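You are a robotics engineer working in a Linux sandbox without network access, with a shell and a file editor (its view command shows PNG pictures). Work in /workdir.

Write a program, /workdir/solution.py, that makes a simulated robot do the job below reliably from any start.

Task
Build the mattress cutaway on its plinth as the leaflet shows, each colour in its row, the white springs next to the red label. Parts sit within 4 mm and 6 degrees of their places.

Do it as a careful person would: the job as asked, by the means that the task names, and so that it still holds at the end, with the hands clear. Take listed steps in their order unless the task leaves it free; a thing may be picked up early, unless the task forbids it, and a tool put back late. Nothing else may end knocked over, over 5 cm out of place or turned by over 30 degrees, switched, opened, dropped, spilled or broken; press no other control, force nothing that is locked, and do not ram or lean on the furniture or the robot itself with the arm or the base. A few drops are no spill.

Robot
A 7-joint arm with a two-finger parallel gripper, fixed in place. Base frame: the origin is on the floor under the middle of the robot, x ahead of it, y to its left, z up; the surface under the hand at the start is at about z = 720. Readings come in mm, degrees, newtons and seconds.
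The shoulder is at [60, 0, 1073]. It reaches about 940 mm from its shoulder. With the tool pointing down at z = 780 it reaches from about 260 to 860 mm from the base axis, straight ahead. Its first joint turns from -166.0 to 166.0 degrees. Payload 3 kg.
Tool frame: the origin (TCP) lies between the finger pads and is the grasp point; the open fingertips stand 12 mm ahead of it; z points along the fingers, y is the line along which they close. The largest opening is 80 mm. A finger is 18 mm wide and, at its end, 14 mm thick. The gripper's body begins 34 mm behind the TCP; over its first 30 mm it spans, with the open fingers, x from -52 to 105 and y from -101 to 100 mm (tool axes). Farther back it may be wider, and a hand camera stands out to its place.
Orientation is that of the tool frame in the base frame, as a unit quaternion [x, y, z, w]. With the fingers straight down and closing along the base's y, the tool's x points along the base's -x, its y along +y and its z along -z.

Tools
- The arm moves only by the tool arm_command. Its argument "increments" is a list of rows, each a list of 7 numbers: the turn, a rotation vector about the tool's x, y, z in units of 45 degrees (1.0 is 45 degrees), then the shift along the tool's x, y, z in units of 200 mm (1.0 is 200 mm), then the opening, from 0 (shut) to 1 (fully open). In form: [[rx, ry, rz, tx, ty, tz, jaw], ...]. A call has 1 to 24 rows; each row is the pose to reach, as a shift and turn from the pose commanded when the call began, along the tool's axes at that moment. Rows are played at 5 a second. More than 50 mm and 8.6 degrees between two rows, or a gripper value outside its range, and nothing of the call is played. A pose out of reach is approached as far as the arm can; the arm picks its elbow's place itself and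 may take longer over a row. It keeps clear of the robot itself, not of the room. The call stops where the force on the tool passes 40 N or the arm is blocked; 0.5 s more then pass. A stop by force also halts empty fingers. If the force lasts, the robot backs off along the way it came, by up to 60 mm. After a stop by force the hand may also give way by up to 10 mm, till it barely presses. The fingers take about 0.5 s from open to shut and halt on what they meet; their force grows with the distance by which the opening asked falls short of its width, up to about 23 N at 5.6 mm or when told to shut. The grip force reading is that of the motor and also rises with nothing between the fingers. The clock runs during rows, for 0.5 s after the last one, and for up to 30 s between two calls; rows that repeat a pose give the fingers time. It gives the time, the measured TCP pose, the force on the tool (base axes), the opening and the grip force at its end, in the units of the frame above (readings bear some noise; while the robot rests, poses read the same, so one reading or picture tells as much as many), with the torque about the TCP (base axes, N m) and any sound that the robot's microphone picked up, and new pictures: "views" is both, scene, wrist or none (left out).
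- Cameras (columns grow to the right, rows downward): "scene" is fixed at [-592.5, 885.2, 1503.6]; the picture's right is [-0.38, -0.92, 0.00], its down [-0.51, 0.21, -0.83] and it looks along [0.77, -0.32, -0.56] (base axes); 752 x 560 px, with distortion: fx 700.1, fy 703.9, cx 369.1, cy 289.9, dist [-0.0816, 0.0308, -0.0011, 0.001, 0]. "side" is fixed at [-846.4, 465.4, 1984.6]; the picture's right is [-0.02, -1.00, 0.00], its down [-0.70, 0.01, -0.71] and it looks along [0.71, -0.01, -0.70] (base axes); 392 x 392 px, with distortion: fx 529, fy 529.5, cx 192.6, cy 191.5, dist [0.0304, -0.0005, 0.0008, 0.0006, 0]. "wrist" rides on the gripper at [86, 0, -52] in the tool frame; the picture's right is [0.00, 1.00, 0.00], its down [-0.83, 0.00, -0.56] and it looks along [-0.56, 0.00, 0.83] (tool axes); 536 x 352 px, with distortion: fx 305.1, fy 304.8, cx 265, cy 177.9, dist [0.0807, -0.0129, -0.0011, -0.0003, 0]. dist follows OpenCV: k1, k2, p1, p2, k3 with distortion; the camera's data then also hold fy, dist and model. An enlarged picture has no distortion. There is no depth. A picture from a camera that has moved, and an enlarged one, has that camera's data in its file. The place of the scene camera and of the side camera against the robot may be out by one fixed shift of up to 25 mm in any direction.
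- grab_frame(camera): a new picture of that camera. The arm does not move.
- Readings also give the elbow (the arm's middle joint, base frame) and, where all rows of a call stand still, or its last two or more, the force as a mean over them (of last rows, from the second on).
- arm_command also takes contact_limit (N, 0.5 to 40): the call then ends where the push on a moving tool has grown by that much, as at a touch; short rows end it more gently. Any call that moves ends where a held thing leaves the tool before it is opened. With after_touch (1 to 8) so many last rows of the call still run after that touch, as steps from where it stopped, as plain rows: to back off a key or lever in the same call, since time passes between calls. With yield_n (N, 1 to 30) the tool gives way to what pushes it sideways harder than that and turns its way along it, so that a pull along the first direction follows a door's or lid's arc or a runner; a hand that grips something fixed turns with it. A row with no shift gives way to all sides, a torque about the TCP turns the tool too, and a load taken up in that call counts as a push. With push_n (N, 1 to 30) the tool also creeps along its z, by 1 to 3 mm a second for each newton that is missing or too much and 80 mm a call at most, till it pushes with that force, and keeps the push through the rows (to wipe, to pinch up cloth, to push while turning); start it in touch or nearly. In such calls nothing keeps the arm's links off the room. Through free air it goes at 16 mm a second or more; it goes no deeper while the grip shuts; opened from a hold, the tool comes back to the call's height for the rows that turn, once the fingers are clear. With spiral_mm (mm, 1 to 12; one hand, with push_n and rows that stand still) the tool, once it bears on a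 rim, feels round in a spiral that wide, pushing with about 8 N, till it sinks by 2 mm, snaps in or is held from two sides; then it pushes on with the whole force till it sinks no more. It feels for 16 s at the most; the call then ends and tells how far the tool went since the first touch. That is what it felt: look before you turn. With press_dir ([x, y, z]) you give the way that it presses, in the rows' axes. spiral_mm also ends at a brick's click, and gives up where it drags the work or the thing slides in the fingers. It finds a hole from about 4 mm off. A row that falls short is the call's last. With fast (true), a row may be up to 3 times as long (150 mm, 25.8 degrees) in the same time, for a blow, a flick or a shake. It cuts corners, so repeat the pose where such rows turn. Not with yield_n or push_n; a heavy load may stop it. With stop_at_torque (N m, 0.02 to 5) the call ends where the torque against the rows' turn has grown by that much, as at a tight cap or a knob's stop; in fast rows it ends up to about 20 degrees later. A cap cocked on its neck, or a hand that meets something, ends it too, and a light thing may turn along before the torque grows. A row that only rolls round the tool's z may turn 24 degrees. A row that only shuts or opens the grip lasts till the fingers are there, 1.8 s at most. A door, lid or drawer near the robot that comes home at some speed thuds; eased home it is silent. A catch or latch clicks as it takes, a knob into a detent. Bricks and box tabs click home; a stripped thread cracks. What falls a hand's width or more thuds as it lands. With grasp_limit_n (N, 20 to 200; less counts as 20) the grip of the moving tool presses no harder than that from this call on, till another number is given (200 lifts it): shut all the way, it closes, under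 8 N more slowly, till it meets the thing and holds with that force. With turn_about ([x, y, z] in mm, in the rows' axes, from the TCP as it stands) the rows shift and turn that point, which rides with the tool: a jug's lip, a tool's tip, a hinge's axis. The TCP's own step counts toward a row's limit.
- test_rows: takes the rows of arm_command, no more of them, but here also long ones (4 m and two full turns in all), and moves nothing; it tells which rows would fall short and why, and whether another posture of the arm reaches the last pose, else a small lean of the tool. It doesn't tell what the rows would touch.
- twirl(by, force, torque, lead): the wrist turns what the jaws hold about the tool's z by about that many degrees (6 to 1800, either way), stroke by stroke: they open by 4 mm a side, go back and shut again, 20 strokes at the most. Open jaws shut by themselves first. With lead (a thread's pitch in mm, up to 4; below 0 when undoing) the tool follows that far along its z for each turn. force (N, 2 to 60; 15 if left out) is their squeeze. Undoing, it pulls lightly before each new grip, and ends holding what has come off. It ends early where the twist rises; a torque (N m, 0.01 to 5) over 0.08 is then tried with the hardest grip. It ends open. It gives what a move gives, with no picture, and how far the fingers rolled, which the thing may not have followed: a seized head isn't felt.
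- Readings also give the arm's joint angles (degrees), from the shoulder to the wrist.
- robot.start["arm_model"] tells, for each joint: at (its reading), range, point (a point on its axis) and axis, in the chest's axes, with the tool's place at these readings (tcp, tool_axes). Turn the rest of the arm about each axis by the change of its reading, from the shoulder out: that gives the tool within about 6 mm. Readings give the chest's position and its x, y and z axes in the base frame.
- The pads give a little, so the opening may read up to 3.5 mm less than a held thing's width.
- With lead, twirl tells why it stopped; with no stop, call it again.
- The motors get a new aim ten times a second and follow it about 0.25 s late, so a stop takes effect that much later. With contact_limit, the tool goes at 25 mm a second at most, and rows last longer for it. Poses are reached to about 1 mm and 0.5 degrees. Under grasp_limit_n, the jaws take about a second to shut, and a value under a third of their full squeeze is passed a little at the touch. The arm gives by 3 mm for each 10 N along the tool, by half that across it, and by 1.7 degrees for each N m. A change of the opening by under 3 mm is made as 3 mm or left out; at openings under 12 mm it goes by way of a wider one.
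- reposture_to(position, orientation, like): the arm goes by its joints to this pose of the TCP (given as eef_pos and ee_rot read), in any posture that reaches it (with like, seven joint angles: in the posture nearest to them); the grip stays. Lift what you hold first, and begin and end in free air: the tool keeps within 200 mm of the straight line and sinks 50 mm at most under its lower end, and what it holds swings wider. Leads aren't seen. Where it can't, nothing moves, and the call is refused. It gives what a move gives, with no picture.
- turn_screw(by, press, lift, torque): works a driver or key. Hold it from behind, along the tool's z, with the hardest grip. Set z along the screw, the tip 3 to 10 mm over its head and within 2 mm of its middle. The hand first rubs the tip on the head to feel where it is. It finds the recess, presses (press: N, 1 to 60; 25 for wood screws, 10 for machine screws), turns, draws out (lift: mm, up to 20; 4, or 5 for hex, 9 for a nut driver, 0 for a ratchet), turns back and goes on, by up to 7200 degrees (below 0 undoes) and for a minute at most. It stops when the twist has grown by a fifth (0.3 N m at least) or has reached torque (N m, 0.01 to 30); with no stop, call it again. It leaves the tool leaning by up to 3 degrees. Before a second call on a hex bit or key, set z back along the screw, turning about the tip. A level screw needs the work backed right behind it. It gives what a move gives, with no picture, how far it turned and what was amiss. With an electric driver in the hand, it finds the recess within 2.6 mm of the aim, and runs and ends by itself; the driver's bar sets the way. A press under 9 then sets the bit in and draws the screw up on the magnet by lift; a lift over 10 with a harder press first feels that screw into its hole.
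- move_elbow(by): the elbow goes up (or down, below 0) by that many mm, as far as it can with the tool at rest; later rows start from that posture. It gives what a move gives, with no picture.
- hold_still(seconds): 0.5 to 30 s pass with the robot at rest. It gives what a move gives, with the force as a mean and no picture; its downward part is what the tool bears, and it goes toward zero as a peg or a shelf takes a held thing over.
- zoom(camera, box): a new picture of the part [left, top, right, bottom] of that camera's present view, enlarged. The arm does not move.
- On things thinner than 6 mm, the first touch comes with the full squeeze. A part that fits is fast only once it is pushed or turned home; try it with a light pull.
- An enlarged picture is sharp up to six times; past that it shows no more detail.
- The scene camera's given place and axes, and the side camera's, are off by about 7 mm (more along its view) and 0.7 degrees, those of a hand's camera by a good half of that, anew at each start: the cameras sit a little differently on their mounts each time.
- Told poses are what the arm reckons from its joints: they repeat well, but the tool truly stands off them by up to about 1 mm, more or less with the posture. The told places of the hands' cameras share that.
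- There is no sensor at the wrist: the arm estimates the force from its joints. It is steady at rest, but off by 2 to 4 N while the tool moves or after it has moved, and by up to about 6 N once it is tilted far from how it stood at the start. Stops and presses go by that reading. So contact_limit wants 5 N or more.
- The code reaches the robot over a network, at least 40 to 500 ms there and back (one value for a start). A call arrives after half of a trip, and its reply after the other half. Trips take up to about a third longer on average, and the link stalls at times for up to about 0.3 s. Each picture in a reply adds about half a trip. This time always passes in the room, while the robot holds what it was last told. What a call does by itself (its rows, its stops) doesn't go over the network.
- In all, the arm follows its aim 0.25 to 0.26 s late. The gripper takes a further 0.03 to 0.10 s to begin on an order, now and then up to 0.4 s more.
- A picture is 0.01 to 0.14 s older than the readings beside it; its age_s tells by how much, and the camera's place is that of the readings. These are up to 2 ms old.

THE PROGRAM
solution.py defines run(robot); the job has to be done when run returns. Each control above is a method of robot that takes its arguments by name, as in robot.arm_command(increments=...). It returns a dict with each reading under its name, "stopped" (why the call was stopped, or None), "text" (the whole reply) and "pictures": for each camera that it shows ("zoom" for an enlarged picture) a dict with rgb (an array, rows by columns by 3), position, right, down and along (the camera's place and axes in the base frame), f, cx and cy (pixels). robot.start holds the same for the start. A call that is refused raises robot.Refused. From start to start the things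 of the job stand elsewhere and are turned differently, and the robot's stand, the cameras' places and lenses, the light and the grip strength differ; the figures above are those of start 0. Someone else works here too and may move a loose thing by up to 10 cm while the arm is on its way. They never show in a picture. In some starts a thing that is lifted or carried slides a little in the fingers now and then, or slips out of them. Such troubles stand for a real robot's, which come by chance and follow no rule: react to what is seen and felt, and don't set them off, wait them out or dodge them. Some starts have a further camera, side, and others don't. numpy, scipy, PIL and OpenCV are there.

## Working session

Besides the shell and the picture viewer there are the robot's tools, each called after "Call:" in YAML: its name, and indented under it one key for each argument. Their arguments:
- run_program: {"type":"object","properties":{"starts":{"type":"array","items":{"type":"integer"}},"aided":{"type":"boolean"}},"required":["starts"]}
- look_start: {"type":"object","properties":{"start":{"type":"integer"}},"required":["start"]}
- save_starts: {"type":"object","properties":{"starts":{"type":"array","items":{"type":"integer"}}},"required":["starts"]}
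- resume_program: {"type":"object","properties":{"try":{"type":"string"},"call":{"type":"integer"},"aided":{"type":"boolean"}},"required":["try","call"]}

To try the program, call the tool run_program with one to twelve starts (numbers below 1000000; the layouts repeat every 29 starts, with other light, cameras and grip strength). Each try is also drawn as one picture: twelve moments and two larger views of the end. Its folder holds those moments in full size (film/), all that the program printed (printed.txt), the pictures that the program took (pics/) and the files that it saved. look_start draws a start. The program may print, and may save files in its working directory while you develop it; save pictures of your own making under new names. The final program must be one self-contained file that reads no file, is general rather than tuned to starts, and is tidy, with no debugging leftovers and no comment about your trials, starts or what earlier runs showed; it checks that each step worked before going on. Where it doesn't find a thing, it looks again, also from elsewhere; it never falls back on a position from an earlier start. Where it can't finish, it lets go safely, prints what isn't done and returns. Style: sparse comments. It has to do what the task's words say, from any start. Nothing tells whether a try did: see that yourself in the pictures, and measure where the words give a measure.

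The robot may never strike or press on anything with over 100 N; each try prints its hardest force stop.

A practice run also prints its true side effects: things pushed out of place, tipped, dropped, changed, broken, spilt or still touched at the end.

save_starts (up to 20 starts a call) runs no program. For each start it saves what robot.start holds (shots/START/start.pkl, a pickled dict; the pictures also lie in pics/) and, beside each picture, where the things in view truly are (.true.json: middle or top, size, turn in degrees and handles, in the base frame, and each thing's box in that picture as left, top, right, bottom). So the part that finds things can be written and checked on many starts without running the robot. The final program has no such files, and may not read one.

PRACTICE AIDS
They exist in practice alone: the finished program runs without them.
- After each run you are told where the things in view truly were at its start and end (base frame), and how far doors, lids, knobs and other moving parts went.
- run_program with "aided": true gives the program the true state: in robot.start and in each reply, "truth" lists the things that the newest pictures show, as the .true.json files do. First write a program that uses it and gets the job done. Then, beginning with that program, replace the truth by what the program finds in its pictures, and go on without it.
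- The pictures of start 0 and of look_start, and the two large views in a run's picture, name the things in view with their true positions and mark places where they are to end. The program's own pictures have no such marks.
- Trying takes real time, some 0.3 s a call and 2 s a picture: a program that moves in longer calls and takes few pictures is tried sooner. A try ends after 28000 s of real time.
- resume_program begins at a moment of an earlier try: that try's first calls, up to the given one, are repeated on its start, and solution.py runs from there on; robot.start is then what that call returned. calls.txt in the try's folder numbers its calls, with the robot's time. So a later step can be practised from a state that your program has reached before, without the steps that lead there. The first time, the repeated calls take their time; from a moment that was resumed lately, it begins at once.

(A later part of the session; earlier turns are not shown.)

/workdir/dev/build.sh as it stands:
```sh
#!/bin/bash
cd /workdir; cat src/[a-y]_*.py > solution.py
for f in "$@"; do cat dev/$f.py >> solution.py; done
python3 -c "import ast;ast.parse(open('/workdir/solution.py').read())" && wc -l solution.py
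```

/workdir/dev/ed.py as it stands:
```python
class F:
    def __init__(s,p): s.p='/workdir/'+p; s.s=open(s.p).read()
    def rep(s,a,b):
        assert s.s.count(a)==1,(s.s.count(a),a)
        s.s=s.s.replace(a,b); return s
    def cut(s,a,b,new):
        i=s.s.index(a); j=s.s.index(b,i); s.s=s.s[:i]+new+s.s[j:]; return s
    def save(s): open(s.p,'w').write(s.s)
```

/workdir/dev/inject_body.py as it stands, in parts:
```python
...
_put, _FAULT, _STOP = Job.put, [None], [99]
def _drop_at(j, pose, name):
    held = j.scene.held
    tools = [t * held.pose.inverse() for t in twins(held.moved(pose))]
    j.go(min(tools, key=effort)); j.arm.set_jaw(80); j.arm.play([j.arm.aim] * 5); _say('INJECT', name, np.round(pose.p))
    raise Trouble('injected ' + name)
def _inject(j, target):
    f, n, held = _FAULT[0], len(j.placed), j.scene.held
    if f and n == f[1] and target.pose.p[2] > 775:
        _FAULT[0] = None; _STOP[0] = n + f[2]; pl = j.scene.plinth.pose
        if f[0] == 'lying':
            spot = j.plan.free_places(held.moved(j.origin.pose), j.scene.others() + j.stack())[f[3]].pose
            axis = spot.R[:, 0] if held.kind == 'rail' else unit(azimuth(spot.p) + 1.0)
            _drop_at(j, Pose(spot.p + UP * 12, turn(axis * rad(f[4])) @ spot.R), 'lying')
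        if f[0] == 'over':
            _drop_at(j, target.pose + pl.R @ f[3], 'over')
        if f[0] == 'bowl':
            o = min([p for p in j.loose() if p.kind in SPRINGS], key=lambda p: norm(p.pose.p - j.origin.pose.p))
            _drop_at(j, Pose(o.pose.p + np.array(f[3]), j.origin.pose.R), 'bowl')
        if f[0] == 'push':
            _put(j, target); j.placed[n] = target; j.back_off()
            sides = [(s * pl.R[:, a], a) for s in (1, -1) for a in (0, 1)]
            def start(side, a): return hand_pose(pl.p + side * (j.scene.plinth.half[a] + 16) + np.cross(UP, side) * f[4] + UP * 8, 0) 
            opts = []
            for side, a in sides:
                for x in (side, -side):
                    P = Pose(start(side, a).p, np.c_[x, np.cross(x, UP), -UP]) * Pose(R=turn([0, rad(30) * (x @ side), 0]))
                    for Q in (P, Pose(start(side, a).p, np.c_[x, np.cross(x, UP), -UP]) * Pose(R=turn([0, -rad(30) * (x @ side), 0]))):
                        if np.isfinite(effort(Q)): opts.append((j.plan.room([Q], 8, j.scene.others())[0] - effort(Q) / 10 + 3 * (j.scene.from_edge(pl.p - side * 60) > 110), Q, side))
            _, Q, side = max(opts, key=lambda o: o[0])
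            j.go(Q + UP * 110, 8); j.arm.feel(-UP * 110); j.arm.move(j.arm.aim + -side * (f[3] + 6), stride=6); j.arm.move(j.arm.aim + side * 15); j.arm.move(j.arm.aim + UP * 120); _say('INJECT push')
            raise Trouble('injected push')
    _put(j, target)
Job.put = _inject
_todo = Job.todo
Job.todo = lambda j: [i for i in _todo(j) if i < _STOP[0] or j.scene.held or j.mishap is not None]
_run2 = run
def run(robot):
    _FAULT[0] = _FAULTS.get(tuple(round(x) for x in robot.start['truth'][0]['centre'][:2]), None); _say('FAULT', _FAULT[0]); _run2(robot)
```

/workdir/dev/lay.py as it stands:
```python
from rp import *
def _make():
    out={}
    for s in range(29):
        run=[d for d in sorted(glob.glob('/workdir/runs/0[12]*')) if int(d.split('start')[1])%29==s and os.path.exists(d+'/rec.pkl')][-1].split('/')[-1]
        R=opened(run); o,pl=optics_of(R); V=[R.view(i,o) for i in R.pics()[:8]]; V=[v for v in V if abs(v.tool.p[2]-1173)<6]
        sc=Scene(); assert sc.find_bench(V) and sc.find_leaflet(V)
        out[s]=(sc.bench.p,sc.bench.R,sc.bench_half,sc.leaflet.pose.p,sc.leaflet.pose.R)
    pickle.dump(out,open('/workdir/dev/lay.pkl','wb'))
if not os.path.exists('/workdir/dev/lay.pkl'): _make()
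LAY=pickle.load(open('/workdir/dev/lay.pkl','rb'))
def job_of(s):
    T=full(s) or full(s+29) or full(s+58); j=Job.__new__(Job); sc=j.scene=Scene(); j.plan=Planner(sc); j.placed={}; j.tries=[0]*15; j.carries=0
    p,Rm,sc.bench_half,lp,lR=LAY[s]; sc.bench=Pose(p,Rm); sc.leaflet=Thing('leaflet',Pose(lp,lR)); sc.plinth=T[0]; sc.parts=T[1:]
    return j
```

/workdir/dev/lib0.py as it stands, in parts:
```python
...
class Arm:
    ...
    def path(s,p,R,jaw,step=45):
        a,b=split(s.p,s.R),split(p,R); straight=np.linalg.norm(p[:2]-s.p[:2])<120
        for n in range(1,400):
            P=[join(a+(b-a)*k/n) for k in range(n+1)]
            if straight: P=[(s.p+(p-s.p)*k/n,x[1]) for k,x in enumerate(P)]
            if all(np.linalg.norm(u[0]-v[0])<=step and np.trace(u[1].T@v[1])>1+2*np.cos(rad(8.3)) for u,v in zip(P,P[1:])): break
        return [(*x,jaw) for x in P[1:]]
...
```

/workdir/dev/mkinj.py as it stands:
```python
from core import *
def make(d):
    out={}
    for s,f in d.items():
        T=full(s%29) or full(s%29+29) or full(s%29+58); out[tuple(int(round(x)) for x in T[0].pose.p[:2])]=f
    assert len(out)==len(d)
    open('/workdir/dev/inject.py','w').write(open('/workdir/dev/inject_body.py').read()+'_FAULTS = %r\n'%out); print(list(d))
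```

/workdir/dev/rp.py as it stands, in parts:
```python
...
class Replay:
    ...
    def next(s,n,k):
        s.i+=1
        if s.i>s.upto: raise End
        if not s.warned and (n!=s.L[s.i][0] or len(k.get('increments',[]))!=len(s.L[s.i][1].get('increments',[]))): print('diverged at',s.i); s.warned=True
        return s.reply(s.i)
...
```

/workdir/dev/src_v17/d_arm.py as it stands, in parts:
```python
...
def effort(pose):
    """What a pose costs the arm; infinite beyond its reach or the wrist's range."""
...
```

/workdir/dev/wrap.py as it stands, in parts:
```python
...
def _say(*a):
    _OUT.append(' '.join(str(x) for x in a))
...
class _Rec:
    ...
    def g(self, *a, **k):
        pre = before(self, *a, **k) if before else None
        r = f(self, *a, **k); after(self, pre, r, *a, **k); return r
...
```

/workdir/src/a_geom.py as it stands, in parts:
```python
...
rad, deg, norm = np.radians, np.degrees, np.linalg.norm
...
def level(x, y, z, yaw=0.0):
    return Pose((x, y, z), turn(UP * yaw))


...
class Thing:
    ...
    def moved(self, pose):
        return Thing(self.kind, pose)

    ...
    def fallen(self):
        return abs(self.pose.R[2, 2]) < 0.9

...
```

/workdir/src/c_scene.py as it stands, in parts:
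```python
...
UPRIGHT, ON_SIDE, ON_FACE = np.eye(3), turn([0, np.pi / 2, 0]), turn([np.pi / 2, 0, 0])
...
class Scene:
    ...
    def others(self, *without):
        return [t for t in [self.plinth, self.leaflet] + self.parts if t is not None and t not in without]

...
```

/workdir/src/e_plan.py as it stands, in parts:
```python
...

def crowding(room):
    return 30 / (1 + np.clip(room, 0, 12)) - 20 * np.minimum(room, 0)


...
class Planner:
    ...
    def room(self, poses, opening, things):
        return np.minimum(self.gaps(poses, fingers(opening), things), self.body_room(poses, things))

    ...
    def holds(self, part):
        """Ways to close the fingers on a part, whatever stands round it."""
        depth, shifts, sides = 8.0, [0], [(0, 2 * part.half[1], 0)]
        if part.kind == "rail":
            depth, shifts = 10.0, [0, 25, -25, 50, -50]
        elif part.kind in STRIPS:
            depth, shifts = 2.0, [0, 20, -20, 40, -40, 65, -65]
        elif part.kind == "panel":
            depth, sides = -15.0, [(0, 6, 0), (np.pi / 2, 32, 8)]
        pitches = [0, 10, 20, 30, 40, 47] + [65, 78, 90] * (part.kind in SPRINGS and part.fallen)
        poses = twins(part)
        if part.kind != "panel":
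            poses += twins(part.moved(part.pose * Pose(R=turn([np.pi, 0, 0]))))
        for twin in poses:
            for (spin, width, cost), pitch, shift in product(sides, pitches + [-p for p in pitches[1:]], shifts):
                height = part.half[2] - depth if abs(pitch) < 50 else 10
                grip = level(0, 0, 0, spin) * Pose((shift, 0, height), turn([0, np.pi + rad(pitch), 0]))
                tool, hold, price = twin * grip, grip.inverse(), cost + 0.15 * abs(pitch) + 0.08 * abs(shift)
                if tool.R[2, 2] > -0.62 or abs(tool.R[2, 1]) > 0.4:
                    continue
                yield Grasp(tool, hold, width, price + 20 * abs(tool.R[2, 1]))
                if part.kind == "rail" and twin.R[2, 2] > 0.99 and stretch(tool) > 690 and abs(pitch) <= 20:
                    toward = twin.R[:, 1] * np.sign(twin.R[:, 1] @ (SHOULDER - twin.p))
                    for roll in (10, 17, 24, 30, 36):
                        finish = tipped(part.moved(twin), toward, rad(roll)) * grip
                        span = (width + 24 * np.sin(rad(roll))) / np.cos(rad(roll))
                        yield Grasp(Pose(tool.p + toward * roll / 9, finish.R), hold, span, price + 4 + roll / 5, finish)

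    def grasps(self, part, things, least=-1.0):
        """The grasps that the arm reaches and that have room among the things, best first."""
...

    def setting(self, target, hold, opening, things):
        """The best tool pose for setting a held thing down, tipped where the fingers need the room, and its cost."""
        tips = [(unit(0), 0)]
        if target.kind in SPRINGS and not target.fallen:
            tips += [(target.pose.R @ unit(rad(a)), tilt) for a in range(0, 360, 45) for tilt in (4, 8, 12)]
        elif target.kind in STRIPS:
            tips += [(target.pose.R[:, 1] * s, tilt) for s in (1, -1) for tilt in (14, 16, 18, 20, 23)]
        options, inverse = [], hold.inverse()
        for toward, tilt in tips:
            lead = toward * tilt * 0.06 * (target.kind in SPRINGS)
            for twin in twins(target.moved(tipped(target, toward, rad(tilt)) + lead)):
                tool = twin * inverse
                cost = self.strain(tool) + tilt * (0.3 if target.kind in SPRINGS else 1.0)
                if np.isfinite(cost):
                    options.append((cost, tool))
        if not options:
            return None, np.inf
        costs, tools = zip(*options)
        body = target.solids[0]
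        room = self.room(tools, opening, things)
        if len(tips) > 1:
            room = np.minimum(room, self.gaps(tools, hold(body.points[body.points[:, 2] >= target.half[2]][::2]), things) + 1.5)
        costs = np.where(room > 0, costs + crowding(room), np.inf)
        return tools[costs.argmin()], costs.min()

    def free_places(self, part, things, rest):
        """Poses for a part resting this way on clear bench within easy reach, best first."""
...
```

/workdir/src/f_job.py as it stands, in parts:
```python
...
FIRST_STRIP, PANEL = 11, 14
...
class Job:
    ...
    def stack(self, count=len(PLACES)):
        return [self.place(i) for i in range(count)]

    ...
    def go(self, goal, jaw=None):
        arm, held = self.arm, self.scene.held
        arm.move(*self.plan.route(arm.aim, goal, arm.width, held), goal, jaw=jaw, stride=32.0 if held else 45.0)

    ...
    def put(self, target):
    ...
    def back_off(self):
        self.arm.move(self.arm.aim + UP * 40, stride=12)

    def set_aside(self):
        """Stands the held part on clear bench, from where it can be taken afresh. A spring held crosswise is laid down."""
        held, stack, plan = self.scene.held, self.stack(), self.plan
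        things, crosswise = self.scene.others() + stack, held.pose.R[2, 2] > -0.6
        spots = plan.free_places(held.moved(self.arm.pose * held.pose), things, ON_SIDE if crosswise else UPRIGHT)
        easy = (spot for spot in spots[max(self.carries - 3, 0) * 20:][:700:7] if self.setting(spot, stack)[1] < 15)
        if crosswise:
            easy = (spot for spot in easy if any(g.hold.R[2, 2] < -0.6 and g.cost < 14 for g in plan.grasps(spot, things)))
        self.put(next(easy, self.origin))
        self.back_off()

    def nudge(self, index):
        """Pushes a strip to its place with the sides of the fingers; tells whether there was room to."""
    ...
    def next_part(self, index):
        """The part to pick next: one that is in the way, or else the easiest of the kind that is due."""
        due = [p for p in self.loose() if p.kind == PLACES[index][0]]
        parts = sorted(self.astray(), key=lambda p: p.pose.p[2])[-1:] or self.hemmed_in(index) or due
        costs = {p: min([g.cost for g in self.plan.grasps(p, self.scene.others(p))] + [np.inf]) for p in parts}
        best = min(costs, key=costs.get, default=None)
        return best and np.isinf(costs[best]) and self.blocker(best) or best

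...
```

```bash
cd /workdir; sed -i 's/return abs(self.pose.R\[2, 2\]) < 0.9$/return bool(abs(self.pose.R[2, 2]) < 0.9)/' src/a_geom.py; cd dev; export OMP_NUM_THREADS=1 OPENBLAS_NUM_THREADS=1; (python3 t25.py 1 16 > /tmp/a.txt &  python3 t25.py 2 16 > /tmp/b.txt; wait); cat /tmp/a.txt /tmp/b.txt
```

```text
13 6 [292. 579. 743.] ['self p65 c13', 'self p40 c9', 'OK'] 9s
28 3 [172. 498. 743.] ['blue p0 c3', 'self p47 c12', 'OK'] 3s
13 8 [280. 450. 743.] ['self p40 c9', 'OK'] 2s
10 2 [259. 754. 743.] ['self p90 c23', 'self p47 c10', 'OK'] 8s
17 4 [316. 512. 743.] ['white p0 c3', 'white p0 c3', 'self p47 c11', 'OK'] 4s
21 3 [214. 460. 743.] ['self p89 c24', 'self p65 c13 ORIGIN', 'self p65 c13 ORIGIN', 'self p65 c13 ORIGIN', 'self p65 c13 ORIGIN', 'self p65 c13 ORIGIN', 'self p65 c13 ORIGIN'] 56s
25 9 [255. 530. 743.] ['self p47 c11', 'OK'] 1s
21 10 [314. 591. 743.] ['self p65 c21', 'self p47 c11', 'OK'] 8s
5 8 [268. 462. 743.] ['self p65 c13', 'self p47 c11', 'OK'] 8s
6 7 [222. 469. 743.] ['self p77 c17', 'self p65 c13', 'self p47 c11', 'OK'] 15s
2 6 [275. 647. 743.] ['self p65 c14', 'self p47 c10', 'OK'] 9s
26 8 [242. 546. 743.] ['self p65 c13', 'self p47 c11', 'OK'] 6s
15 4 [186. 653. 743.] ['white p0 c3', 'self p77 c16 ORIGIN', 'self p77 c16 ORIGIN', 'self p77 c16 ORIGIN', 'self p77 c16 ORIGIN', 'self p77 c16 ORIGIN', 'self p77 c16 ORIGIN'] 56s
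23 5 [233. 330. 743.] ['self p40 c24', 'OK'] 1s
19 9 [560. 442. 743.] ['self p47 c12', 'OK'] 1s
9 9 [346. 622. 743.] ['self p65 c13', 'self p47 c12', 'OK'] 8s
24 4 [275. 684. 743.] ['white p0 c3', 'self p65 c22', 'self p40 c10', 'OK'] 10s
7 3 [119. 516. 743.] ['white p0 c3', 'self p40 c10', 'OK'] 3s
25 8 [257. 546. 743.] ['self p65 c13', 'self p47 c10', 'OK'] 7s
25 8 [306. 598. 743.] ['self p47 c12', 'OK'] 1s
13 2 [294. 582. 743.] ['white p0 c3', 'self p65 c14 ORIGIN', 'self p65 c14 ORIGIN', 'self p65 c14 ORIGIN', 'self p65 c14 ORIGIN', 'self p65 c14 ORIGIN', 'self p65 c14 ORIGIN'] 59s
13 5 [211. 366. 743.] ['self p40 c11', 'OK'] 2s
8 6 [274. 541. 743.] ['white p0 c3', 'self p77 c15', 'self p40 c9', 'OK'] 10s
14 2 [346. 684. 743.] ['white p0 c3', 'white p0 c3', 'blue p20 c6', 'self p90 c18', 'self p40 c11', 'OK'] 17s
20 6 [300. 614. 743.] ['self p65 c13', 'self p47 c11', 'OK'] 7s
2 8 [192. 426. 743.] ['self p40 c9', 'OK'] 2s
2 6 [227. 658. 743.] ['self p65 c13 ORIGIN', 'self p65 c13 ORIGIN', 'self p65 c13 ORIGIN', 'self p65 c13 ORIGIN', 'self p65 c13 ORIGIN', 'self p65 c13 ORIGIN', 'self p65 c13 ORIGIN'] 76s
19 8 [532. 274. 743.] ['self p47 c12', 'OK'] 1s
6 6 [156. 834. 743.] ['STUCK 4'] 0s
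1 5 [253. 396. 743.] ['STUCK 8'] 1s
23 3 [ 97. 434. 743.] ['blue p0 c3', 'self p40 c14', 'OK'] 4s
17 3 [297. 487. 743.] ['blue p0 c3', 'self p89 c19', 'self p40 c10', 'OK'] 9s
```

```bash
cd /workdir; python3 - <<'E'
import sys; sys.path.insert(0,'dev')
from ed import F
f=F('src/e_plan.py')
f.rep('''def crowding(room):''','''def crosswise(hold):
    """Whether a thing lies so far across the fingers that it cannot be stood up from there."""
    return hold.R[2, 2] > -0.6


def crowding(room):''')
f.rep('''price + 20 * abs(tool.R[2, 1]))''','''price + 20 * abs(tool.R[2, 1]) + 8 * crosswise(hold))''')
f.save()
f=F('src/f_job.py')
f.cut('''        held, stack, plan = self.scene.held, self.stack(), self.plan
''','''        self.back_off()

    def nudge(''','''        held, stack, plan = self.scene.held, self.stack(), self.plan
        things, rest = self.scene.others() + stack, ON_SIDE if crosswise(held.pose) else UPRIGHT
        spots = plan.free_places(held.moved(self.arm.pose * held.pose), things, rest)[max(self.carries - 3, 0) * 20:]
        if rest is ON_SIDE:
            spots = sorted(spots[:2500:83], key=lambda spot: plan.cheapest(spot, things))
        self.put(next((spot for spot in spots[:400] if self.setting(spot, stack)[1] < 15), self.origin))
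''')
f.rep('''        costs = {p: min([g.cost for g in self.plan.grasps(p, self.scene.others(p))] + [np.inf]) for p in parts}''','''        costs = {p: self.plan.cheapest(p, self.scene.others(p)) for p in parts}''')
f.save()
f=F('src/e_plan.py')
f.rep('''    def setting(self, target''','''    def cheapest(self, part, things):
        return min((g.cost for g in self.grasps(part, things)), default=np.inf)

    def setting(self, target''')
f.save()
E
cd dev; export OMP_NUM_THREADS=1 OPENBLAS_NUM_THREADS=1; (python3 t25.py 1 16 > /tmp/a.txt &  python3 t25.py 2 16 > /tmp/b.txt; wait); cat /tmp/a.txt /tmp/b.txt
```

```text
13 6 [292. 579. 743.] ['self p65 c21', 'self p40 c9', 'OK'] 11s
28 3 [172. 498. 743.] ['blue p0 c3', 'self p47 c12', 'OK'] 3s
13 8 [280. 450. 743.] ['self p40 c9', 'OK'] 2s
10 2 [259. 754. 743.] ['self p90 c31', 'self p40 c11', 'OK'] 8s
17 4 [316. 512. 743.] ['white p0 c3', 'white p0 c3', 'self p47 c11', 'OK'] 5s
21 3 [214. 460. 743.] ['self p89 c32', 'self p40 c14', 'OK'] 8s
25 9 [255. 530. 743.] ['self p47 c11', 'OK'] 1s
21 10 [314. 591. 743.] ['self p65 c29', 'self p40 c9', 'OK'] 10s
5 8 [268. 462. 743.] ['self p65 c21', 'self p40 c11', 'OK'] 10s
6 7 [222. 469. 743.] ['self p77 c25', 'self p40 c10', 'OK'] 9s
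2 6 [275. 647. 743.] ['self p65 c22', 'self p47 c10', 'OK'] 10s
26 8 [242. 546. 743.] ['self p47 c21', 'OK'] 1s
15 4 [186. 653. 743.] ['white p0 c3', 'self p77 c24', 'self p65 c21', 'self p47 c11', 'OK'] 15s
23 5 [233. 330. 743.] ['self p40 c24', 'OK'] 1s
19 9 [560. 442. 743.] ['self p47 c12', 'OK'] 1s
9 9 [346. 622. 743.] ['self p65 c21', 'self p40 c9', 'OK'] 10s
24 4 [275. 684. 743.] ['white p0 c3', 'self p65 c30', 'self p40 c11', 'OK'] 9s
7 3 [119. 516. 743.] ['white p0 c3', 'self p40 c10', 'OK'] 3s
25 8 [257. 546. 743.] ['self p65 c21', 'self p40 c9', 'OK'] 9s
25 8 [306. 598. 743.] ['self p47 c12', 'OK'] 1s
13 2 [294. 582. 743.] ['white p0 c3', 'self p65 c22 ORIGIN', 'self p65 c22 ORIGIN', 'self p65 c22 ORIGIN', 'self p65 c22 ORIGIN', 'self p65 c22 ORIGIN', 'self p65 c22 ORIGIN'] 51s
13 5 [211. 366. 743.] ['self p40 c11', 'OK'] 1s
8 6 [274. 541. 743.] ['white p0 c3', 'blue p0 c3', 'self p40 c9', 'OK'] 4s
14 2 [346. 684. 743.] ['white p0 c3', 'white p0 c3', 'blue p20 c6', 'self p90 c26', 'self p40 c11', 'OK'] 12s
20 6 [300. 614. 743.] ['self p65 c21', 'self p40 c11', 'OK'] 8s
2 8 [192. 426. 743.] ['self p40 c9', 'OK'] 1s
2 6 [227. 658. 743.] ['self p65 c21', 'self p40 c14', 'OK'] 11s
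19 8 [532. 274. 743.] ['self p47 c12', 'OK'] 1s
6 6 [156. 834. 743.] ['STUCK 4'] 0s
1 5 [253. 396. 743.] ['STUCK 8'] 1s
23 3 [ 97. 434. 743.] ['blue p0 c3', 'self p40 c14', 'OK'] 3s
17 3 [297. 487. 743.] ['blue p0 c3', 'self p89 c27', 'self p40 c10', 'OK'] 9s
```

```bash
cd /workdir/dev; python3 - <<'E'
from ed import F
f=F('dev/inject_body.py')
f.rep("j.go(min(tools, key=effort));","j.go(min(tools, key=lambda t: effort(t) + crowding(j.plan.room([t], 80, j.scene.others())[0] - 10)));")
f.rep("j.scene.others() + j.stack())[f[3]]","j.scene.others() + j.stack(), UPRIGHT)[f[3]]")
f.rep("        if f[0] == 'push':","""        if f[0] == 'jut':
            _put(j, target.moved(target.pose * level(*f[3][:2], 0, rad(f[3][2])))); j.scene.parts[-1] = target; _say('INJECT jut'); _BLIND[0] = True
            return
        if f[0] == 'push':""")
f.rep("Job.put = _inject","""Job.put = _inject
_BLIND, _covered = [False], Job.covered
def _cov(j, i):
    if PANEL in j.placed: _BLIND[0] = False
    return _covered(j, i) or (_BLIND[0] and i == 11)
Job.covered = _cov""")
f.save()
import mkinj
mkinj.make({203:('lying',4,1,0,50),205:('lying',4,1,60,50),208:('over',4,1,(10,-50,100)),209:('bowl',2,3,(25,10,110)),210:('over',7,1,(10,-45,100)),213:('lying',7,1,150,50),214:('jut',11,4,(-3,10,-6)),215:('bowl',5,3,(-20,20,110))})
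E
cd ..; dev/build.sh wrap inject
```

```text
[203, 205, 208, 209, 210, 213, 214, 215]
1585 solution.py
```

Call:
run_program:
  starts: [203,205,208,209,210,213,214,215]
  aided: true

```text
start 203: the program ran to its end; ended at 347 s after 158 calls; force stops 0; side effects: none; picture: runs/022_start203/film.png
truly, at the start (base frame, mm): sample plinth middle [372.0, 390.0, 736.0], turned -52.0 degrees; pocket spring middle [184.0, 614.0, 762.0], turned -48.0 degrees; pocket spring middle [20.0, 621.0, 762.0], turned 41.0 degrees; pocket spring middle [429.0, 597.0, 762.0], turned -147.0 degrees; pocket spring middle [191.0, 520.0, 762.0], turned 44.0 degrees; pocket spring middle [318.0, 824.0, 762.0], turned -76.0 degrees; pocket spring middle [327.0, 608.0, 762.0], turned 83.0 degrees; pocket spring middle [337.0, 712.0, 762.0], turned -26.0 degrees; pocket spring middle [107.0, 578.0, 762.0], turned 52.0 degrees; pocket spring middle [125.0, 695.0, 762.0], turned -89.0 degrees; foam edge rail middle [668.0, 70.0, 762.0], turned -33.0 degrees; foam edge rail middle [815.0, 193.0, 762.0], turned -43.0 degrees; foam strip middle [581.0, 211.0, 731.0], turned -40.0 degrees; foam strip middle [630.0, 282.0, 731.0], turned -44.0 degrees; foam strip middle [512.0, 144.0, 731.0], turned -48.0 degrees; quilted top panel middle [786.0, 406.0, 738.0], turned -38.0 degrees
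truly, at the end (base frame, mm): sample plinth middle [372.0, 390.0, 736.0], turned -52.0 degrees; pocket spring middle [184.0, 614.0, 762.0], turned -48.0 degrees; pocket spring middle [20.0, 621.0, 762.0], turned 41.0 degrees; pocket spring middle [429.0, 597.0, 762.0], turned -147.0 degrees; pocket spring middle [191.0, 520.0, 762.0], turned 44.0 degrees; pocket spring middle [318.0, 824.0, 762.0], turned -76.0 degrees; pocket spring middle [327.0, 608.0, 762.0], turned 83.0 degrees; pocket spring middle [414.0, 424.0, 784.0], turned -19.0 degrees; pocket spring middle [448.0, 381.0, 784.0], turned 27.0 degrees; pocket spring middle [382.0, 465.0, 784.0], turned -96.0 degrees; foam edge rail middle [313.0, 466.0, 784.0], turned -52.0 degrees; foam edge rail middle [431.0, 315.0, 784.0], turned -52.0 degrees; foam strip middle [581.0, 211.0, 731.0], turned -40.0 degrees; foam strip middle [630.0, 282.0, 731.0], turned -44.0 degrees; foam strip middle [512.0, 144.0, 731.0], turned -48.0 degrees; quilted top panel middle [786.0, 406.0, 738.0], turned -38.0 degrees
The cutaway is built.
calls 159 robot s 346 cpu 26

start 205: the program ran to its end; ended at 364 s after 154 calls; force stops 1, the hardest at 40 N; side effects: none; picture: runs/022_start205/film.png
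truly, at the start (base frame, mm): sample plinth middle [382.0, 255.0, 736.0], turned 140.0 degrees; pocket spring middle [128.0, 518.0, 762.0], turned -128.0 degrees; pocket spring middle [19.0, 519.0, 762.0], turned 164.0 degrees; pocket spring middle [399.0, 472.0, 762.0], turned -102.0 degrees; pocket spring middle [212.0, 335.0, 762.0], turned -126.0 degrees; pocket spring middle [260.0, 707.0, 762.0], turned 28.0 degrees; pocket spring middle [237.0, 420.0, 762.0], turned -69.0 degrees; pocket spring middle [325.0, 567.0, 762.0], turned -111.0 degrees; pocket spring middle [71.0, 444.0, 762.0], turned 99.0 degrees; pocket spring middle [207.0, 591.0, 762.0], turned -33.0 degrees; foam edge rail middle [658.0, -79.0, 762.0], turned -44.0 degrees; foam edge rail middle [731.0, 304.0, 762.0], turned 132.0 degrees; foam strip middle [582.0, 75.0, 731.0], turned -45.0 degrees; foam strip middle [635.0, 120.0, 731.0], turned -44.0 degrees; foam strip middle [519.0, -9.0, 731.0], turned -52.0 degrees; quilted top panel middle [793.0, 202.0, 738.0], turned -151.0 degrees
truly, at the end (base frame, mm): sample plinth middle [382.0, 255.0, 736.0], turned 140.0 degrees; pocket spring middle [128.0, 518.0, 762.0], turned -128.0 degrees; pocket spring middle [19.0, 519.0, 762.0], turned 164.0 degrees; pocket spring middle [399.0, 472.0, 762.0], turned -102.0 degrees; pocket spring middle [212.0, 335.0, 762.0], turned -126.0 degrees; pocket spring middle [260.0, 707.0, 762.0], turned 28.0 degrees; pocket spring middle [237.0, 420.0, 762.0], turned -69.0 degrees; pocket spring middle [388.0, 180.0, 784.0], turned -91.0 degrees; pocket spring middle [306.0, 248.0, 784.0], turned 87.0 degrees; pocket spring middle [347.0, 214.0, 784.0], turned 147.0 degrees; foam edge rail middle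 [456.0, 194.0, 784.0], turned -40.0 degrees; foam edge rail middle [309.0, 318.0, 784.0], turned 140.0 degrees; foam strip middle [582.0, 75.0, 731.0], turned -45.0 degrees; foam strip middle [635.0, 120.0, 731.0], turned -44.0 degrees; foam strip middle [519.0, -9.0, 731.0], turned -52.0 degrees; quilted top panel middle [793.0, 202.0, 738.0], turned -151.0 degrees
The cutaway is built.
calls 155 robot s 364 cpu 33

start 208: the program ran to its end; ended at 575 s after 227 calls; force stops 0; side effects: none; picture: runs/022_start208/film.png
truly, at the start (base frame, mm): sample plinth middle [490.0, 299.0, 736.0], turned -156.0 degrees; pocket spring middle [249.0, 503.0, 762.0], turned -81.0 degrees; pocket spring middle [141.0, 525.0, 762.0], turned 66.0 degrees; pocket spring middle [453.0, 510.0, 762.0], turned -141.0 degrees; pocket spring middle [257.0, 325.0, 762.0], turned 136.0 degrees; pocket spring middle [291.0, 669.0, 762.0], turned -8.0 degrees; pocket spring middle [298.0, 416.0, 762.0], turned -21.0 degrees; pocket spring middle [345.0, 575.0, 762.0], turned -157.0 degrees; pocket spring middle [199.0, 433.0, 762.0], turned 107.0 degrees; pocket spring middle [201.0, 596.0, 762.0], turned -68.0 degrees; foam edge rail middle [763.0, -84.0, 762.0], turned -81.0 degrees; foam edge rail middle [914.0, 97.0, 762.0], turned -54.0 degrees; foam strip middle [643.0, 65.0, 731.0], turned -66.0 degrees; foam strip middle [739.0, 136.0, 731.0], turned -41.0 degrees; foam strip middle [564.0, -11.0, 731.0], turned -47.0 degrees; quilted top panel middle [875.0, 239.0, 738.0], turned -145.0 degrees
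truly, at the end (base frame, mm): sample plinth middle [490.0, 299.0, 736.0], turned -156.0 degrees; pocket spring middle [249.0, 503.0, 762.0], turned -81.0 degrees; pocket spring middle [141.0, 525.0, 762.0], turned 66.0 degrees; pocket spring middle [453.0, 510.0, 762.0], turned -141.0 degrees; pocket spring middle [257.0, 325.0, 762.0], turned 136.0 degrees; pocket spring middle [291.0, 669.0, 762.0], turned -8.0 degrees; pocket spring middle [298.0, 416.0, 762.0], turned -21.0 degrees; pocket spring middle [530.0, 315.0, 775.0], turned 110.0 degrees; pocket spring middle [562.0, 272.0, 784.0], turned 34.0 degrees; pocket spring middle [463.0, 228.0, 784.0], turned -157.0 degrees; foam edge rail middle [588.0, 344.0, 786.0], turned 24.0 degrees; foam edge rail middle [402.0, 261.0, 784.0], turned 24.0 degrees; foam strip middle [643.0, 65.0, 731.0], turned -66.0 degrees; foam strip middle [739.0, 136.0, 731.0], turned -41.0 degrees; foam strip middle [564.0, -11.0, 731.0], turned -47.0 degrees; quilted top panel middle [875.0, 239.0, 738.0], turned -145.0 degrees
Not done: green, blue, blue, blue, white, white, white, teal, cream, pink, panel.
calls 228 robot s 574 cpu 55

start 209: the program ran to its end; ended at 997 s after 407 calls; force stops 0; side effects: cutaway rail1 on the floor; picture: runs/022_start209/film.png
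truly, at the start (base frame, mm): sample plinth middle [332.0, 369.0, 736.0], turned -138.0 degrees; pocket spring middle [112.0, 640.0, 762.0], turned -38.0 degrees; pocket spring middle [44.0, 605.0, 762.0], turned 34.0 degrees; pocket spring middle [277.0, 551.0, 762.0], turned -83.0 degrees; pocket spring middle [92.0, 501.0, 762.0], turned 2.0 degrees; pocket spring middle [167.0, 839.0, 762.0], turned -97.0 degrees; pocket spring middle [178.0, 577.0, 762.0], turned 34.0 degrees; pocket spring middle [160.0, 707.0, 762.0], turned -103.0 degrees; pocket spring middle [-15.0, 553.0, 762.0], turned 153.0 degrees; pocket spring middle [95.0, 778.0, 762.0], turned 152.0 degrees; foam edge rail middle [605.0, 48.0, 762.0], turned 121.0 degrees; foam edge rail middle [734.0, 146.0, 762.0], turned -166.0 degrees; foam strip middle [507.0, 184.0, 731.0], turned -45.0 degrees; foam strip middle [587.0, 298.0, 731.0], turned -73.0 degrees; foam strip middle [445.0, 117.0, 731.0], turned -48.0 degrees; quilted top panel middle [686.0, 440.0, 738.0], turned -54.0 degrees
truly, at the end (base frame, mm): sample plinth middle [332.0, 369.0, 736.0], turned -138.0 degrees; pocket spring middle [256.0, 368.0, 784.0], turned -104.0 degrees; pocket spring middle [296.0, 409.0, 784.0], turned -18.0 degrees; pocket spring middle [334.0, 446.0, 784.0], turned -12.0 degrees; pocket spring middle [373.0, 406.0, 784.0], turned -115.0 degrees; pocket spring middle [333.0, 370.0, 784.0], turned -87.0 degrees; pocket spring middle [294.0, 334.0, 784.0], turned -12.0 degrees; pocket spring middle [409.0, 366.0, 784.0], turned -158.0 degrees; pocket spring middle [329.0, 292.0, 784.0], turned 43.0 degrees; pocket spring middle [369.0, 330.0, 784.0], turned 86.0 degrees; foam edge rail middle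 [402.0, 434.0, 784.0], turned -138.0 degrees; foam edge rail middle [252.0, 245.0, 12.0], turned 66.0 degrees; foam strip middle [507.0, 184.0, 731.0], turned -45.0 degrees; foam strip middle [587.0, 298.0, 731.0], turned -73.0 degrees; foam strip middle [445.0, 117.0, 731.0], turned -48.0 degrees; quilted top panel middle [686.0, 440.0, 738.0], turned -54.0 degrees
Not done: rail, white, teal, cream, pink, panel.
calls 408 robot s 996 cpu 88

start 210: the program ran to its end; ended at 1110 s after 515 calls; force stops 0; side effects: cutaway spring5 on the floor; picture: runs/022_start210/film.png
truly, at the start (base frame, mm): sample plinth middle [351.0, 413.0, 736.0], turned -46.0 degrees; pocket spring middle [144.0, 597.0, 762.0], turned -62.0 degrees; pocket spring middle [-13.0, 584.0, 762.0], turned 167.0 degrees; pocket spring middle [259.0, 633.0, 762.0], turned 5.0 degrees; pocket spring middle [131.0, 423.0, 762.0], turned 38.0 degrees; pocket spring middle [147.0, 775.0, 762.0], turned -176.0 degrees; pocket spring middle [188.0, 491.0, 762.0], turned -140.0 degrees; pocket spring middle [184.0, 678.0, 762.0], turned 33.0 degrees; pocket spring middle [74.0, 531.0, 762.0], turned -153.0 degrees; pocket spring middle [14.0, 674.0, 762.0], turned 137.0 degrees; foam edge rail middle [603.0, 33.0, 762.0], turned -69.0 degrees; foam edge rail middle [807.0, 206.0, 762.0], turned 1.0 degrees; foam strip middle [498.0, 202.0, 731.0], turned -45.0 degrees; foam strip middle [567.0, 263.0, 731.0], turned -33.0 degrees; foam strip middle [449.0, 123.0, 731.0], turned -39.0 degrees; quilted top panel middle [653.0, 345.0, 738.0], turned -44.0 degrees
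truly, at the end (base frame, mm): sample plinth middle [351.0, 413.0, 736.0], turned -46.0 degrees; pocket spring middle [144.0, 597.0, 762.0], turned -62.0 degrees; pocket spring middle [-13.0, 584.0, 762.0], turned 167.0 degrees; pocket spring middle [259.0, 633.0, 762.0], turned 5.0 degrees; pocket spring middle [314.0, 452.0, 784.0], turned 16.0 degrees; pocket spring middle [386.0, 373.0, 784.0], turned -140.0 degrees; pocket spring middle [233.0, 465.0, 24.0], turned -56.0 degrees; pocket spring middle [390.0, 451.0, 784.0], turned 16.0 degrees; pocket spring middle [427.0, 412.0, 784.0], turned -168.0 degrees; pocket spring middle [352.0, 490.0, 784.0], turned 120.0 degrees; foam edge rail middle [285.0, 483.0, 784.0], turned -46.0 degrees; foam edge rail middle [418.0, 344.0, 784.0], turned -46.0 degrees; foam strip middle [498.0, 202.0, 731.0], turned -45.0 degrees; foam strip middle [567.0, 263.0, 731.0], turned -33.0 degrees; foam strip middle [449.0, 123.0, 731.0], turned -39.0 degrees; quilted top panel middle [653.0, 345.0, 738.0], turned -44.0 degrees
Not done: blue.
calls 516 robot s 1110 cpu 149

start 213: the program ran to its end; ended at 985 s after 389 calls; force stops 0; side effects: none; picture: runs/022_start213/film.png
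truly, at the start (base frame, mm): sample plinth middle [394.0, 388.0, 736.0], turned 52.0 degrees; pocket spring middle [107.0, 597.0, 762.0], turned -29.0 degrees; pocket spring middle [-21.0, 585.0, 762.0], turned -104.0 degrees; pocket spring middle [327.0, 571.0, 762.0], turned 102.0 degrees; pocket spring middle [142.0, 470.0, 762.0], turned -153.0 degrees; pocket spring middle [122.0, 759.0, 762.0], turned 119.0 degrees; pocket spring middle [214.0, 529.0, 762.0], turned -60.0 degrees; pocket spring middle [291.0, 739.0, 762.0], turned -105.0 degrees; pocket spring middle [55.0, 515.0, 762.0], turned -77.0 degrees; pocket spring middle [189.0, 654.0, 762.0], turned -111.0 degrees; foam edge rail middle [599.0, 22.0, 762.0], turned 139.0 degrees; foam edge rail middle [798.0, 158.0, 762.0], turned -74.0 degrees; foam strip middle [528.0, 161.0, 731.0], turned -44.0 degrees; foam strip middle [618.0, 229.0, 731.0], turned -33.0 degrees; foam strip middle [455.0, 103.0, 731.0], turned -48.0 degrees; quilted top panel middle [749.0, 368.0, 738.0], turned 29.0 degrees
truly, at the end (base frame, mm): sample plinth middle [394.0, 388.0, 736.0], turned 52.0 degrees; pocket spring middle [469.0, 401.0, 784.0], turned -60.0 degrees; pocket spring middle [404.0, 314.0, 784.0], turned 126.0 degrees; pocket spring middle [436.0, 357.0, 784.0], turned 29.0 degrees; pocket spring middle [352.0, 421.0, 784.0], turned -154.0 degrees; pocket spring middle [386.0, 465.0, 784.0], turned -150.0 degrees; pocket spring middle [319.0, 379.0, 784.0], turned -162.0 degrees; foam edge rail middle [336.0, 313.0, 784.0], turned -127.0 degrees; foam edge rail middle [453.0, 465.0, 784.0], turned 52.0 degrees; foam strip middle [437.0, 356.0, 838.0], turned -127.0 degrees; foam strip middle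 [394.0, 390.0, 838.0], turned -127.0 degrees; foam strip middle [352.0, 422.0, 838.0], turned -127.0 degrees; quilted top panel middle [374.0, 406.0, 867.0], turned 52.0 degrees; mattress cutaway leaflet middle [562.0, 626.0, 853.0], turned -43.0 degrees
The cutaway is built.
calls 390 robot s 983 cpu 50

start 214: the program ran to its end; ended at 577 s after 234 calls; force stops 0; side effects: none; picture: runs/022_start214/film.png
truly, at the start (base frame, mm): sample plinth middle [439.0, 419.0, 736.0], turned -133.0 degrees; pocket spring middle [183.0, 628.0, 762.0], turned -132.0 degrees; pocket spring middle [5.0, 581.0, 762.0], turned -168.0 degrees; pocket spring middle [307.0, 608.0, 762.0], turned 32.0 degrees; pocket spring middle [213.0, 442.0, 762.0], turned 150.0 degrees; pocket spring middle [164.0, 792.0, 762.0], turned -20.0 degrees; pocket spring middle [260.0, 539.0, 762.0], turned -126.0 degrees; pocket spring middle [267.0, 708.0, 762.0], turned 7.0 degrees; pocket spring middle [127.0, 533.0, 762.0], turned 45.0 degrees; pocket spring middle [82.0, 651.0, 762.0], turned -20.0 degrees; foam edge rail middle [670.0, 28.0, 762.0], turned -54.0 degrees; foam edge rail middle [863.0, 201.0, 762.0], turned -31.0 degrees; foam strip middle [557.0, 198.0, 731.0], turned -41.0 degrees; foam strip middle [666.0, 236.0, 731.0], turned -32.0 degrees; foam strip middle [485.0, 140.0, 731.0], turned -48.0 degrees; quilted top panel middle [809.0, 369.0, 738.0], turned -159.0 degrees
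truly, at the end (base frame, mm): sample plinth middle [439.0, 419.0, 736.0], turned -133.0 degrees; pocket spring middle [437.0, 496.0, 784.0], turned -72.0 degrees; pocket spring middle [363.0, 418.0, 784.0], turned 137.0 degrees; pocket spring middle [400.0, 457.0, 784.0], turned 10.0 degrees; pocket spring middle [402.0, 380.0, 784.0], turned 119.0 degrees; pocket spring middle [439.0, 419.0, 784.0], turned -44.0 degrees; pocket spring middle [476.0, 458.0, 784.0], turned 133.0 degrees; pocket spring middle [478.0, 382.0, 784.0], turned -49.0 degrees; pocket spring middle [441.0, 342.0, 784.0], turned -23.0 degrees; pocket spring middle [516.0, 421.0, 784.0], turned -88.0 degrees; foam edge rail middle [505.0, 488.0, 784.0], turned 46.0 degrees; foam edge rail middle [373.0, 350.0, 784.0], turned 47.0 degrees; foam strip middle [557.0, 198.0, 731.0], turned -41.0 degrees; foam strip middle [666.0, 236.0, 731.0], turned -32.0 degrees; foam strip middle [488.0, 377.0, 838.0], turned -140.0 degrees; quilted top panel middle [809.0, 369.0, 738.0], turned -159.0 degrees
Not done: cream, pink, panel, the last check.
return r
  File "solution.py", line 1192, in inspect
    del self.placed[PANEL]
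        ~~~~~~~~~~~^^^^^^^
KeyError: 14

calls 235 robot s 576 cpu 39

start 215: the program ran to its end; ended at 618 s after 243 calls; force stops 0; side effects: none; picture: runs/022_start215/film.png
truly, at the start (base frame, mm): sample plinth middle [402.0, 415.0, 736.0], turned 41.0 degrees; pocket spring middle [160.0, 624.0, 762.0], turned 148.0 degrees; pocket spring middle [6.0, 599.0, 762.0], turned -113.0 degrees; pocket spring middle [318.0, 631.0, 762.0], turned -155.0 degrees; pocket spring middle [151.0, 419.0, 762.0], turned 76.0 degrees; pocket spring middle [191.0, 694.0, 762.0], turned -144.0 degrees; pocket spring middle [238.0, 582.0, 762.0], turned -47.0 degrees; pocket spring middle [231.0, 761.0, 762.0], turned -92.0 degrees; pocket spring middle [207.0, 508.0, 762.0], turned 92.0 degrees; pocket spring middle [55.0, 523.0, 762.0], turned 112.0 degrees; foam edge rail middle [643.0, 63.0, 762.0], turned -39.0 degrees; foam edge rail middle [797.0, 209.0, 762.0], turned 140.0 degrees; foam strip middle [535.0, 173.0, 731.0], turned -42.0 degrees; foam strip middle [591.0, 225.0, 731.0], turned -45.0 degrees; foam strip middle [464.0, 118.0, 731.0], turned -43.0 degrees; quilted top panel middle [668.0, 302.0, 738.0], turned -45.0 degrees
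truly, at the end (base frame, mm): sample plinth middle [402.0, 415.0, 736.0], turned 41.0 degrees; pocket spring middle [160.0, 624.0, 762.0], turned 148.0 degrees; pocket spring middle [6.0, 599.0, 762.0], turned -113.0 degrees; pocket spring middle [318.0, 631.0, 762.0], turned -155.0 degrees; pocket spring middle [444.0, 450.0, 784.0], turned 22.0 degrees; pocket spring middle [402.0, 415.0, 784.0], turned 25.0 degrees; pocket spring middle [363.0, 378.0, 784.0], turned -154.0 degrees; pocket spring middle [367.0, 457.0, 784.0], turned -139.0 degrees; pocket spring middle [327.0, 420.0, 784.0], turned 33.0 degrees; pocket spring middle [409.0, 491.0, 784.0], turned 18.0 degrees; foam edge rail middle [329.0, 352.0, 784.0], turned 41.0 degrees; foam edge rail middle [474.0, 478.0, 784.0], turned -139.0 degrees; foam strip middle [535.0, 173.0, 731.0], turned -42.0 degrees; foam strip middle [591.0, 225.0, 731.0], turned -45.0 degrees; foam strip middle [464.0, 118.0, 731.0], turned -43.0 degrees; quilted top panel middle [668.0, 302.0, 738.0], turned -45.0 degrees
The cutaway is built.
calls 244 robot s 617 cpu 54
```

```bash
cd /workdir; for s in 203 205 208 209 210 213 215; do echo "== $s"; sed -n '/INJECT\|STOP call/,$p' runs/022_start$s/dev.txt | grep -v "plinth c.*[0-9]  true-model" | cut -c1-175 | head -$([ $s = 209 -o $s = 210 ] && echo 32 || echo 15); done
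```

```text
== 203
== 205
  STOP call 80 stopped in row 1: the force on the tool passed its limit at 40 N (the readings are from after the stop); the commanded pose is now the measured one
    insp c83 2 seen [ 1.5 -0.1] TRUE [ 1.2 -0.4  0. ] y0.0 t0 
pick c90 t211 green err [ 1.  -0.6  0. ] y0.0 t0 w 45.1 36.0 st [43.  0. -0.] str 363 el 1345
  put c95 green  inhand [1. 1. 0.] t0 gap [0.3] tip [0. 0.]
    insp c99 3 seen [-0.8  0. ] TRUE [-0.3  0.2  0. ] y0.0 t0 
pick c104 t244 green err [ 0.8 -0.8  0. ] y0.0 t0 w 45.3 36.0 st [42. -0.  0.] str 526 el 1260
INJECT lying [107. 414. 774.]
  TROUBLE c108 injected lying 
  SEARCH c120 lacks [] new [('green', array([112., 426., 743.]), 90, '[ 0.7 -1.   0.3] y0.0 t90')]
pick c127 t302 green err [-0.3 -1.2 -0.4] y0.0 t90 w 45.8 35.3 st [150.  37. -22.] str 292 el 1324
  put c132 green aside inhand [ 1. -0. -1.] t179 gap [0.1] tip [-0. -0.]
pick c141 t340 green err [ 0.9 -0.2  0. ] y0.0 t180 w 45.3 36.1 st [48. -0.  0.] str 327 el 1361
  put c146 green  inhand [ 1.  1. -0.] t179 gap [0.3] tip [0. 0.]
    insp c150 4 seen [ 0.5 -0.1] TRUE [ 0.5 -0.1  0. ] y0.0 t180 
== 208
INJECT over [483. 292. 884.]
  TROUBLE c104 injected over 
  SEARCH c116 lacks [] new [('green', array([530., 315., 774.]), 88, '[ 0.1 -0.1  0.8] y0.0 t92')]
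  TROUBLE c118 there is no room to grasp the green part 
  SEARCH c126 lacks [] new []
  TROUBLE c128 there is no room to grasp the green part 
  SEARCH c136 lacks [] new []
  TROUBLE c138 there is no room to grasp the green part 
  SEARCH c146 lacks [] new []
  TROUBLE c148 there is no room to grasp the green part 
  SEARCH c156 lacks [] new []
  TROUBLE c158 there is no room to grasp the green part 
  SEARCH c166 lacks [] new []
  TROUBLE c170 there is no room to grasp the green part 
  SEARCH c178 lacks [] new []
== 209
== 210
  STOP call 88 stopped in row 6: the held thing left the tool; the commanded pose is now the measured one
  TROUBLE c88 stopped in row 6: the held thing left the tool; the commanded pose is now the measured one 
  FOLLOW c100 new green [ 77. 531. 762.]
  SEARCH c100 lacks [] new [('green', array([ 77., 531., 762.]), 0, '[-0.7  0.7  0. ] y0.0 t0')]
pick c105 t244 green err [-1.2  0.4  0. ] y0.0 t0 w 45.0 32.9 st [43.  0. -0.] str 448 el 1321
  put c110 green  inhand [-1. -0. -0.] t0 gap [-0.0] tip [0. 0.]
    insp c114 3 seen [-0.4  0.3] TRUE [-0.5 -0.   0. ] y0.0 t0 
pick c119 t278 green err [-0.5 -0.1  0. ] y0.0 t0 w 45.4 32.8 st [41. -0. -0.] str 605 el 1234
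  put c124 green  inhand [-1.  0.  0.] t0 gap [0.3] tip [0. 0.]
    insp c128 4 seen [-0.1  0.3] TRUE [-0.2  0.5  0. ] y0.0 t0 
pick c133 t310 blue err [-0.1  0.9  0. ] y0.0 t0 w 45.4 33.0 st [45.  0.  0.] str 346 el 1354
  put c137 blue  inhand [-1. -0.  0.] t0 gap [-0.0] tip [ 8. -8.]
    insp c141 5 seen [0.7 0. ] TRUE [0.2 0.5 0. ] y0.0 t0 
pick c146 t345 blue err [-0.7  0.5  0. ] y0.0 t0 w 44.6 33.0 st [45.  0. -0.] str 693 el 1126
  put c151 blue  inhand [-2.  0. -0.] t0 gap [-0.1] tip [-8. -8.]
    insp c155 6 seen [ 0.5 -2.6] TRUE [-0.9 -2.6  0. ] y0.0 t0 
pick c162 t383 blue err [0.3 1.1 0. ] y0.0 t0 w 45.0 33.3 st [42. -7. -7.] str 450 el 1324
INJECT over [326. 374. 884.]
  TROUBLE c165 injected over 
  SOUND call 166 ['heard: thud']
  SEARCH c175 lacks ['blue'] new []
  SEARCH c191 lacks ['blue'] new []
  SEARCH c207 lacks ['blue'] new []
  SEARCH c223 lacks ['blue'] new []
  SEARCH c239 lacks ['blue'] new []
  SEARCH c255 lacks ['blue'] new []
  SEARCH c271 lacks ['blue'] new []
  SEARCH c287 lacks ['blue'] new []
  SEARCH c303 lacks ['blue'] new []
  SEARCH c319 lacks ['blue'] new []
  SEARCH c335 lacks ['blue'] new []
  SEARCH c351 lacks ['blue'] new []
== 213
  STOP call 276 stopped in row 1: the held thing left the tool; the commanded pose is now the measured one
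  TROUBLE c276 stopped in row 1: the held thing left the tool; the commanded pose is now the measured one 
  put c283 teal  inhand [-0. -0.  0.] t0 gap [0.0] tip [0. 0.]
    insp c293 11 seen [ 0.7 -0.8] TRUE [0.9 0.  0. ] y1.0 t0 
pick c303 t774 cream err [0.3 0.7 0. ] y0.2 t0 w 39.6 5.4 st [124.   0.   0.] str 530 el 1251
  STOP call 304 stopped in row 1: the held thing left the tool; the commanded pose is now the measured one
  TROUBLE c304 stopped in row 1: the held thing left the tool; the commanded pose is now the measured one 
  put c313 cream  inhand [ 1. -0.  1.] t0 gap [-1.0] tip [  0. -16.]
    NUDGE c329 11 (array([0.9, 2.5]), np.float64(-1.4), '[0.7 3.6 0. ] y-1.0 t0') True
    insp c329 12 seen [0.7 0.6] TRUE [1.6 1.2 0. ] y0.0 t0 
    insp c337 12 seen [1.1 0.7] TRUE [1.6 1.2 0. ] y0.0 t0 
  STOP call 345 stopped in row 1: the held thing left the tool; the commanded pose is now the measured one
pick c346 t875 pink err [-0.9  1.   0. ] y0.1 t0 w 38.2 3.5 st [117.   0.  -0.] str 425 el 1276
  put c351 pink  inhand [1. 0. 1.] t0 gap [-0.5] tip [  0. -18.]
    insp c361 13 seen [0.4 0.2] TRUE [1.3 0.4 0. ] y1.0 t0 
== 215
  STOP call 86 stopped in row 18: the held thing left the tool; the commanded pose is now the measured one
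  SOUND call 86 ['heard: thud']
  TROUBLE c86 stopped in row 18: the held thing left the tool; the commanded pose is now the measured one 
  FOLLOW c96 new green [205. 508. 762.]
  SEARCH c96 lacks [] new [('green', array([205., 508., 762.]), 0, '[-0.8  0.1  0. ] y0.0 t0')]
pick c101 t248 green err [-0.4  0.3  0. ] y0.0 t0 w 45.2 20.5 st [44. -0.  0.] str 445 el 1307
  put c105 green  inhand [-1. -0. -0.] t1 gap [0.2] tip [0. 0.]
    insp c109 3 seen [-0.1 -1.6] TRUE [ 1.1 -1.2  0. ] y0.0 t0 
pick c115 t286 green err [0.  0.3 0. ] y0.0 t0 w 45.6 19.2 st [37. -0. -0.] str 695 el 1111
  put c122 green  inhand [-1.  1.  0.] t0 gap [-0.0] tip [0. 0.]
    insp c126 4 seen [0.4 0.5] TRUE [1.1 0.7 0. ] y0.0 t0 
pick c133 t331 blue err [-0.   0.7  0. ] y0.0 t0 w 45.9 19.8 st [47.  0.  0.] str 621 el 1212
INJECT bowl [140. 644. 872.]
  TROUBLE c136 injected bowl 
  SEARCH c147 lacks [] new [('blue', array([102., 681., 743.]), 90, '[-0.4  0.1  0.3] y0.0 t90')]
```

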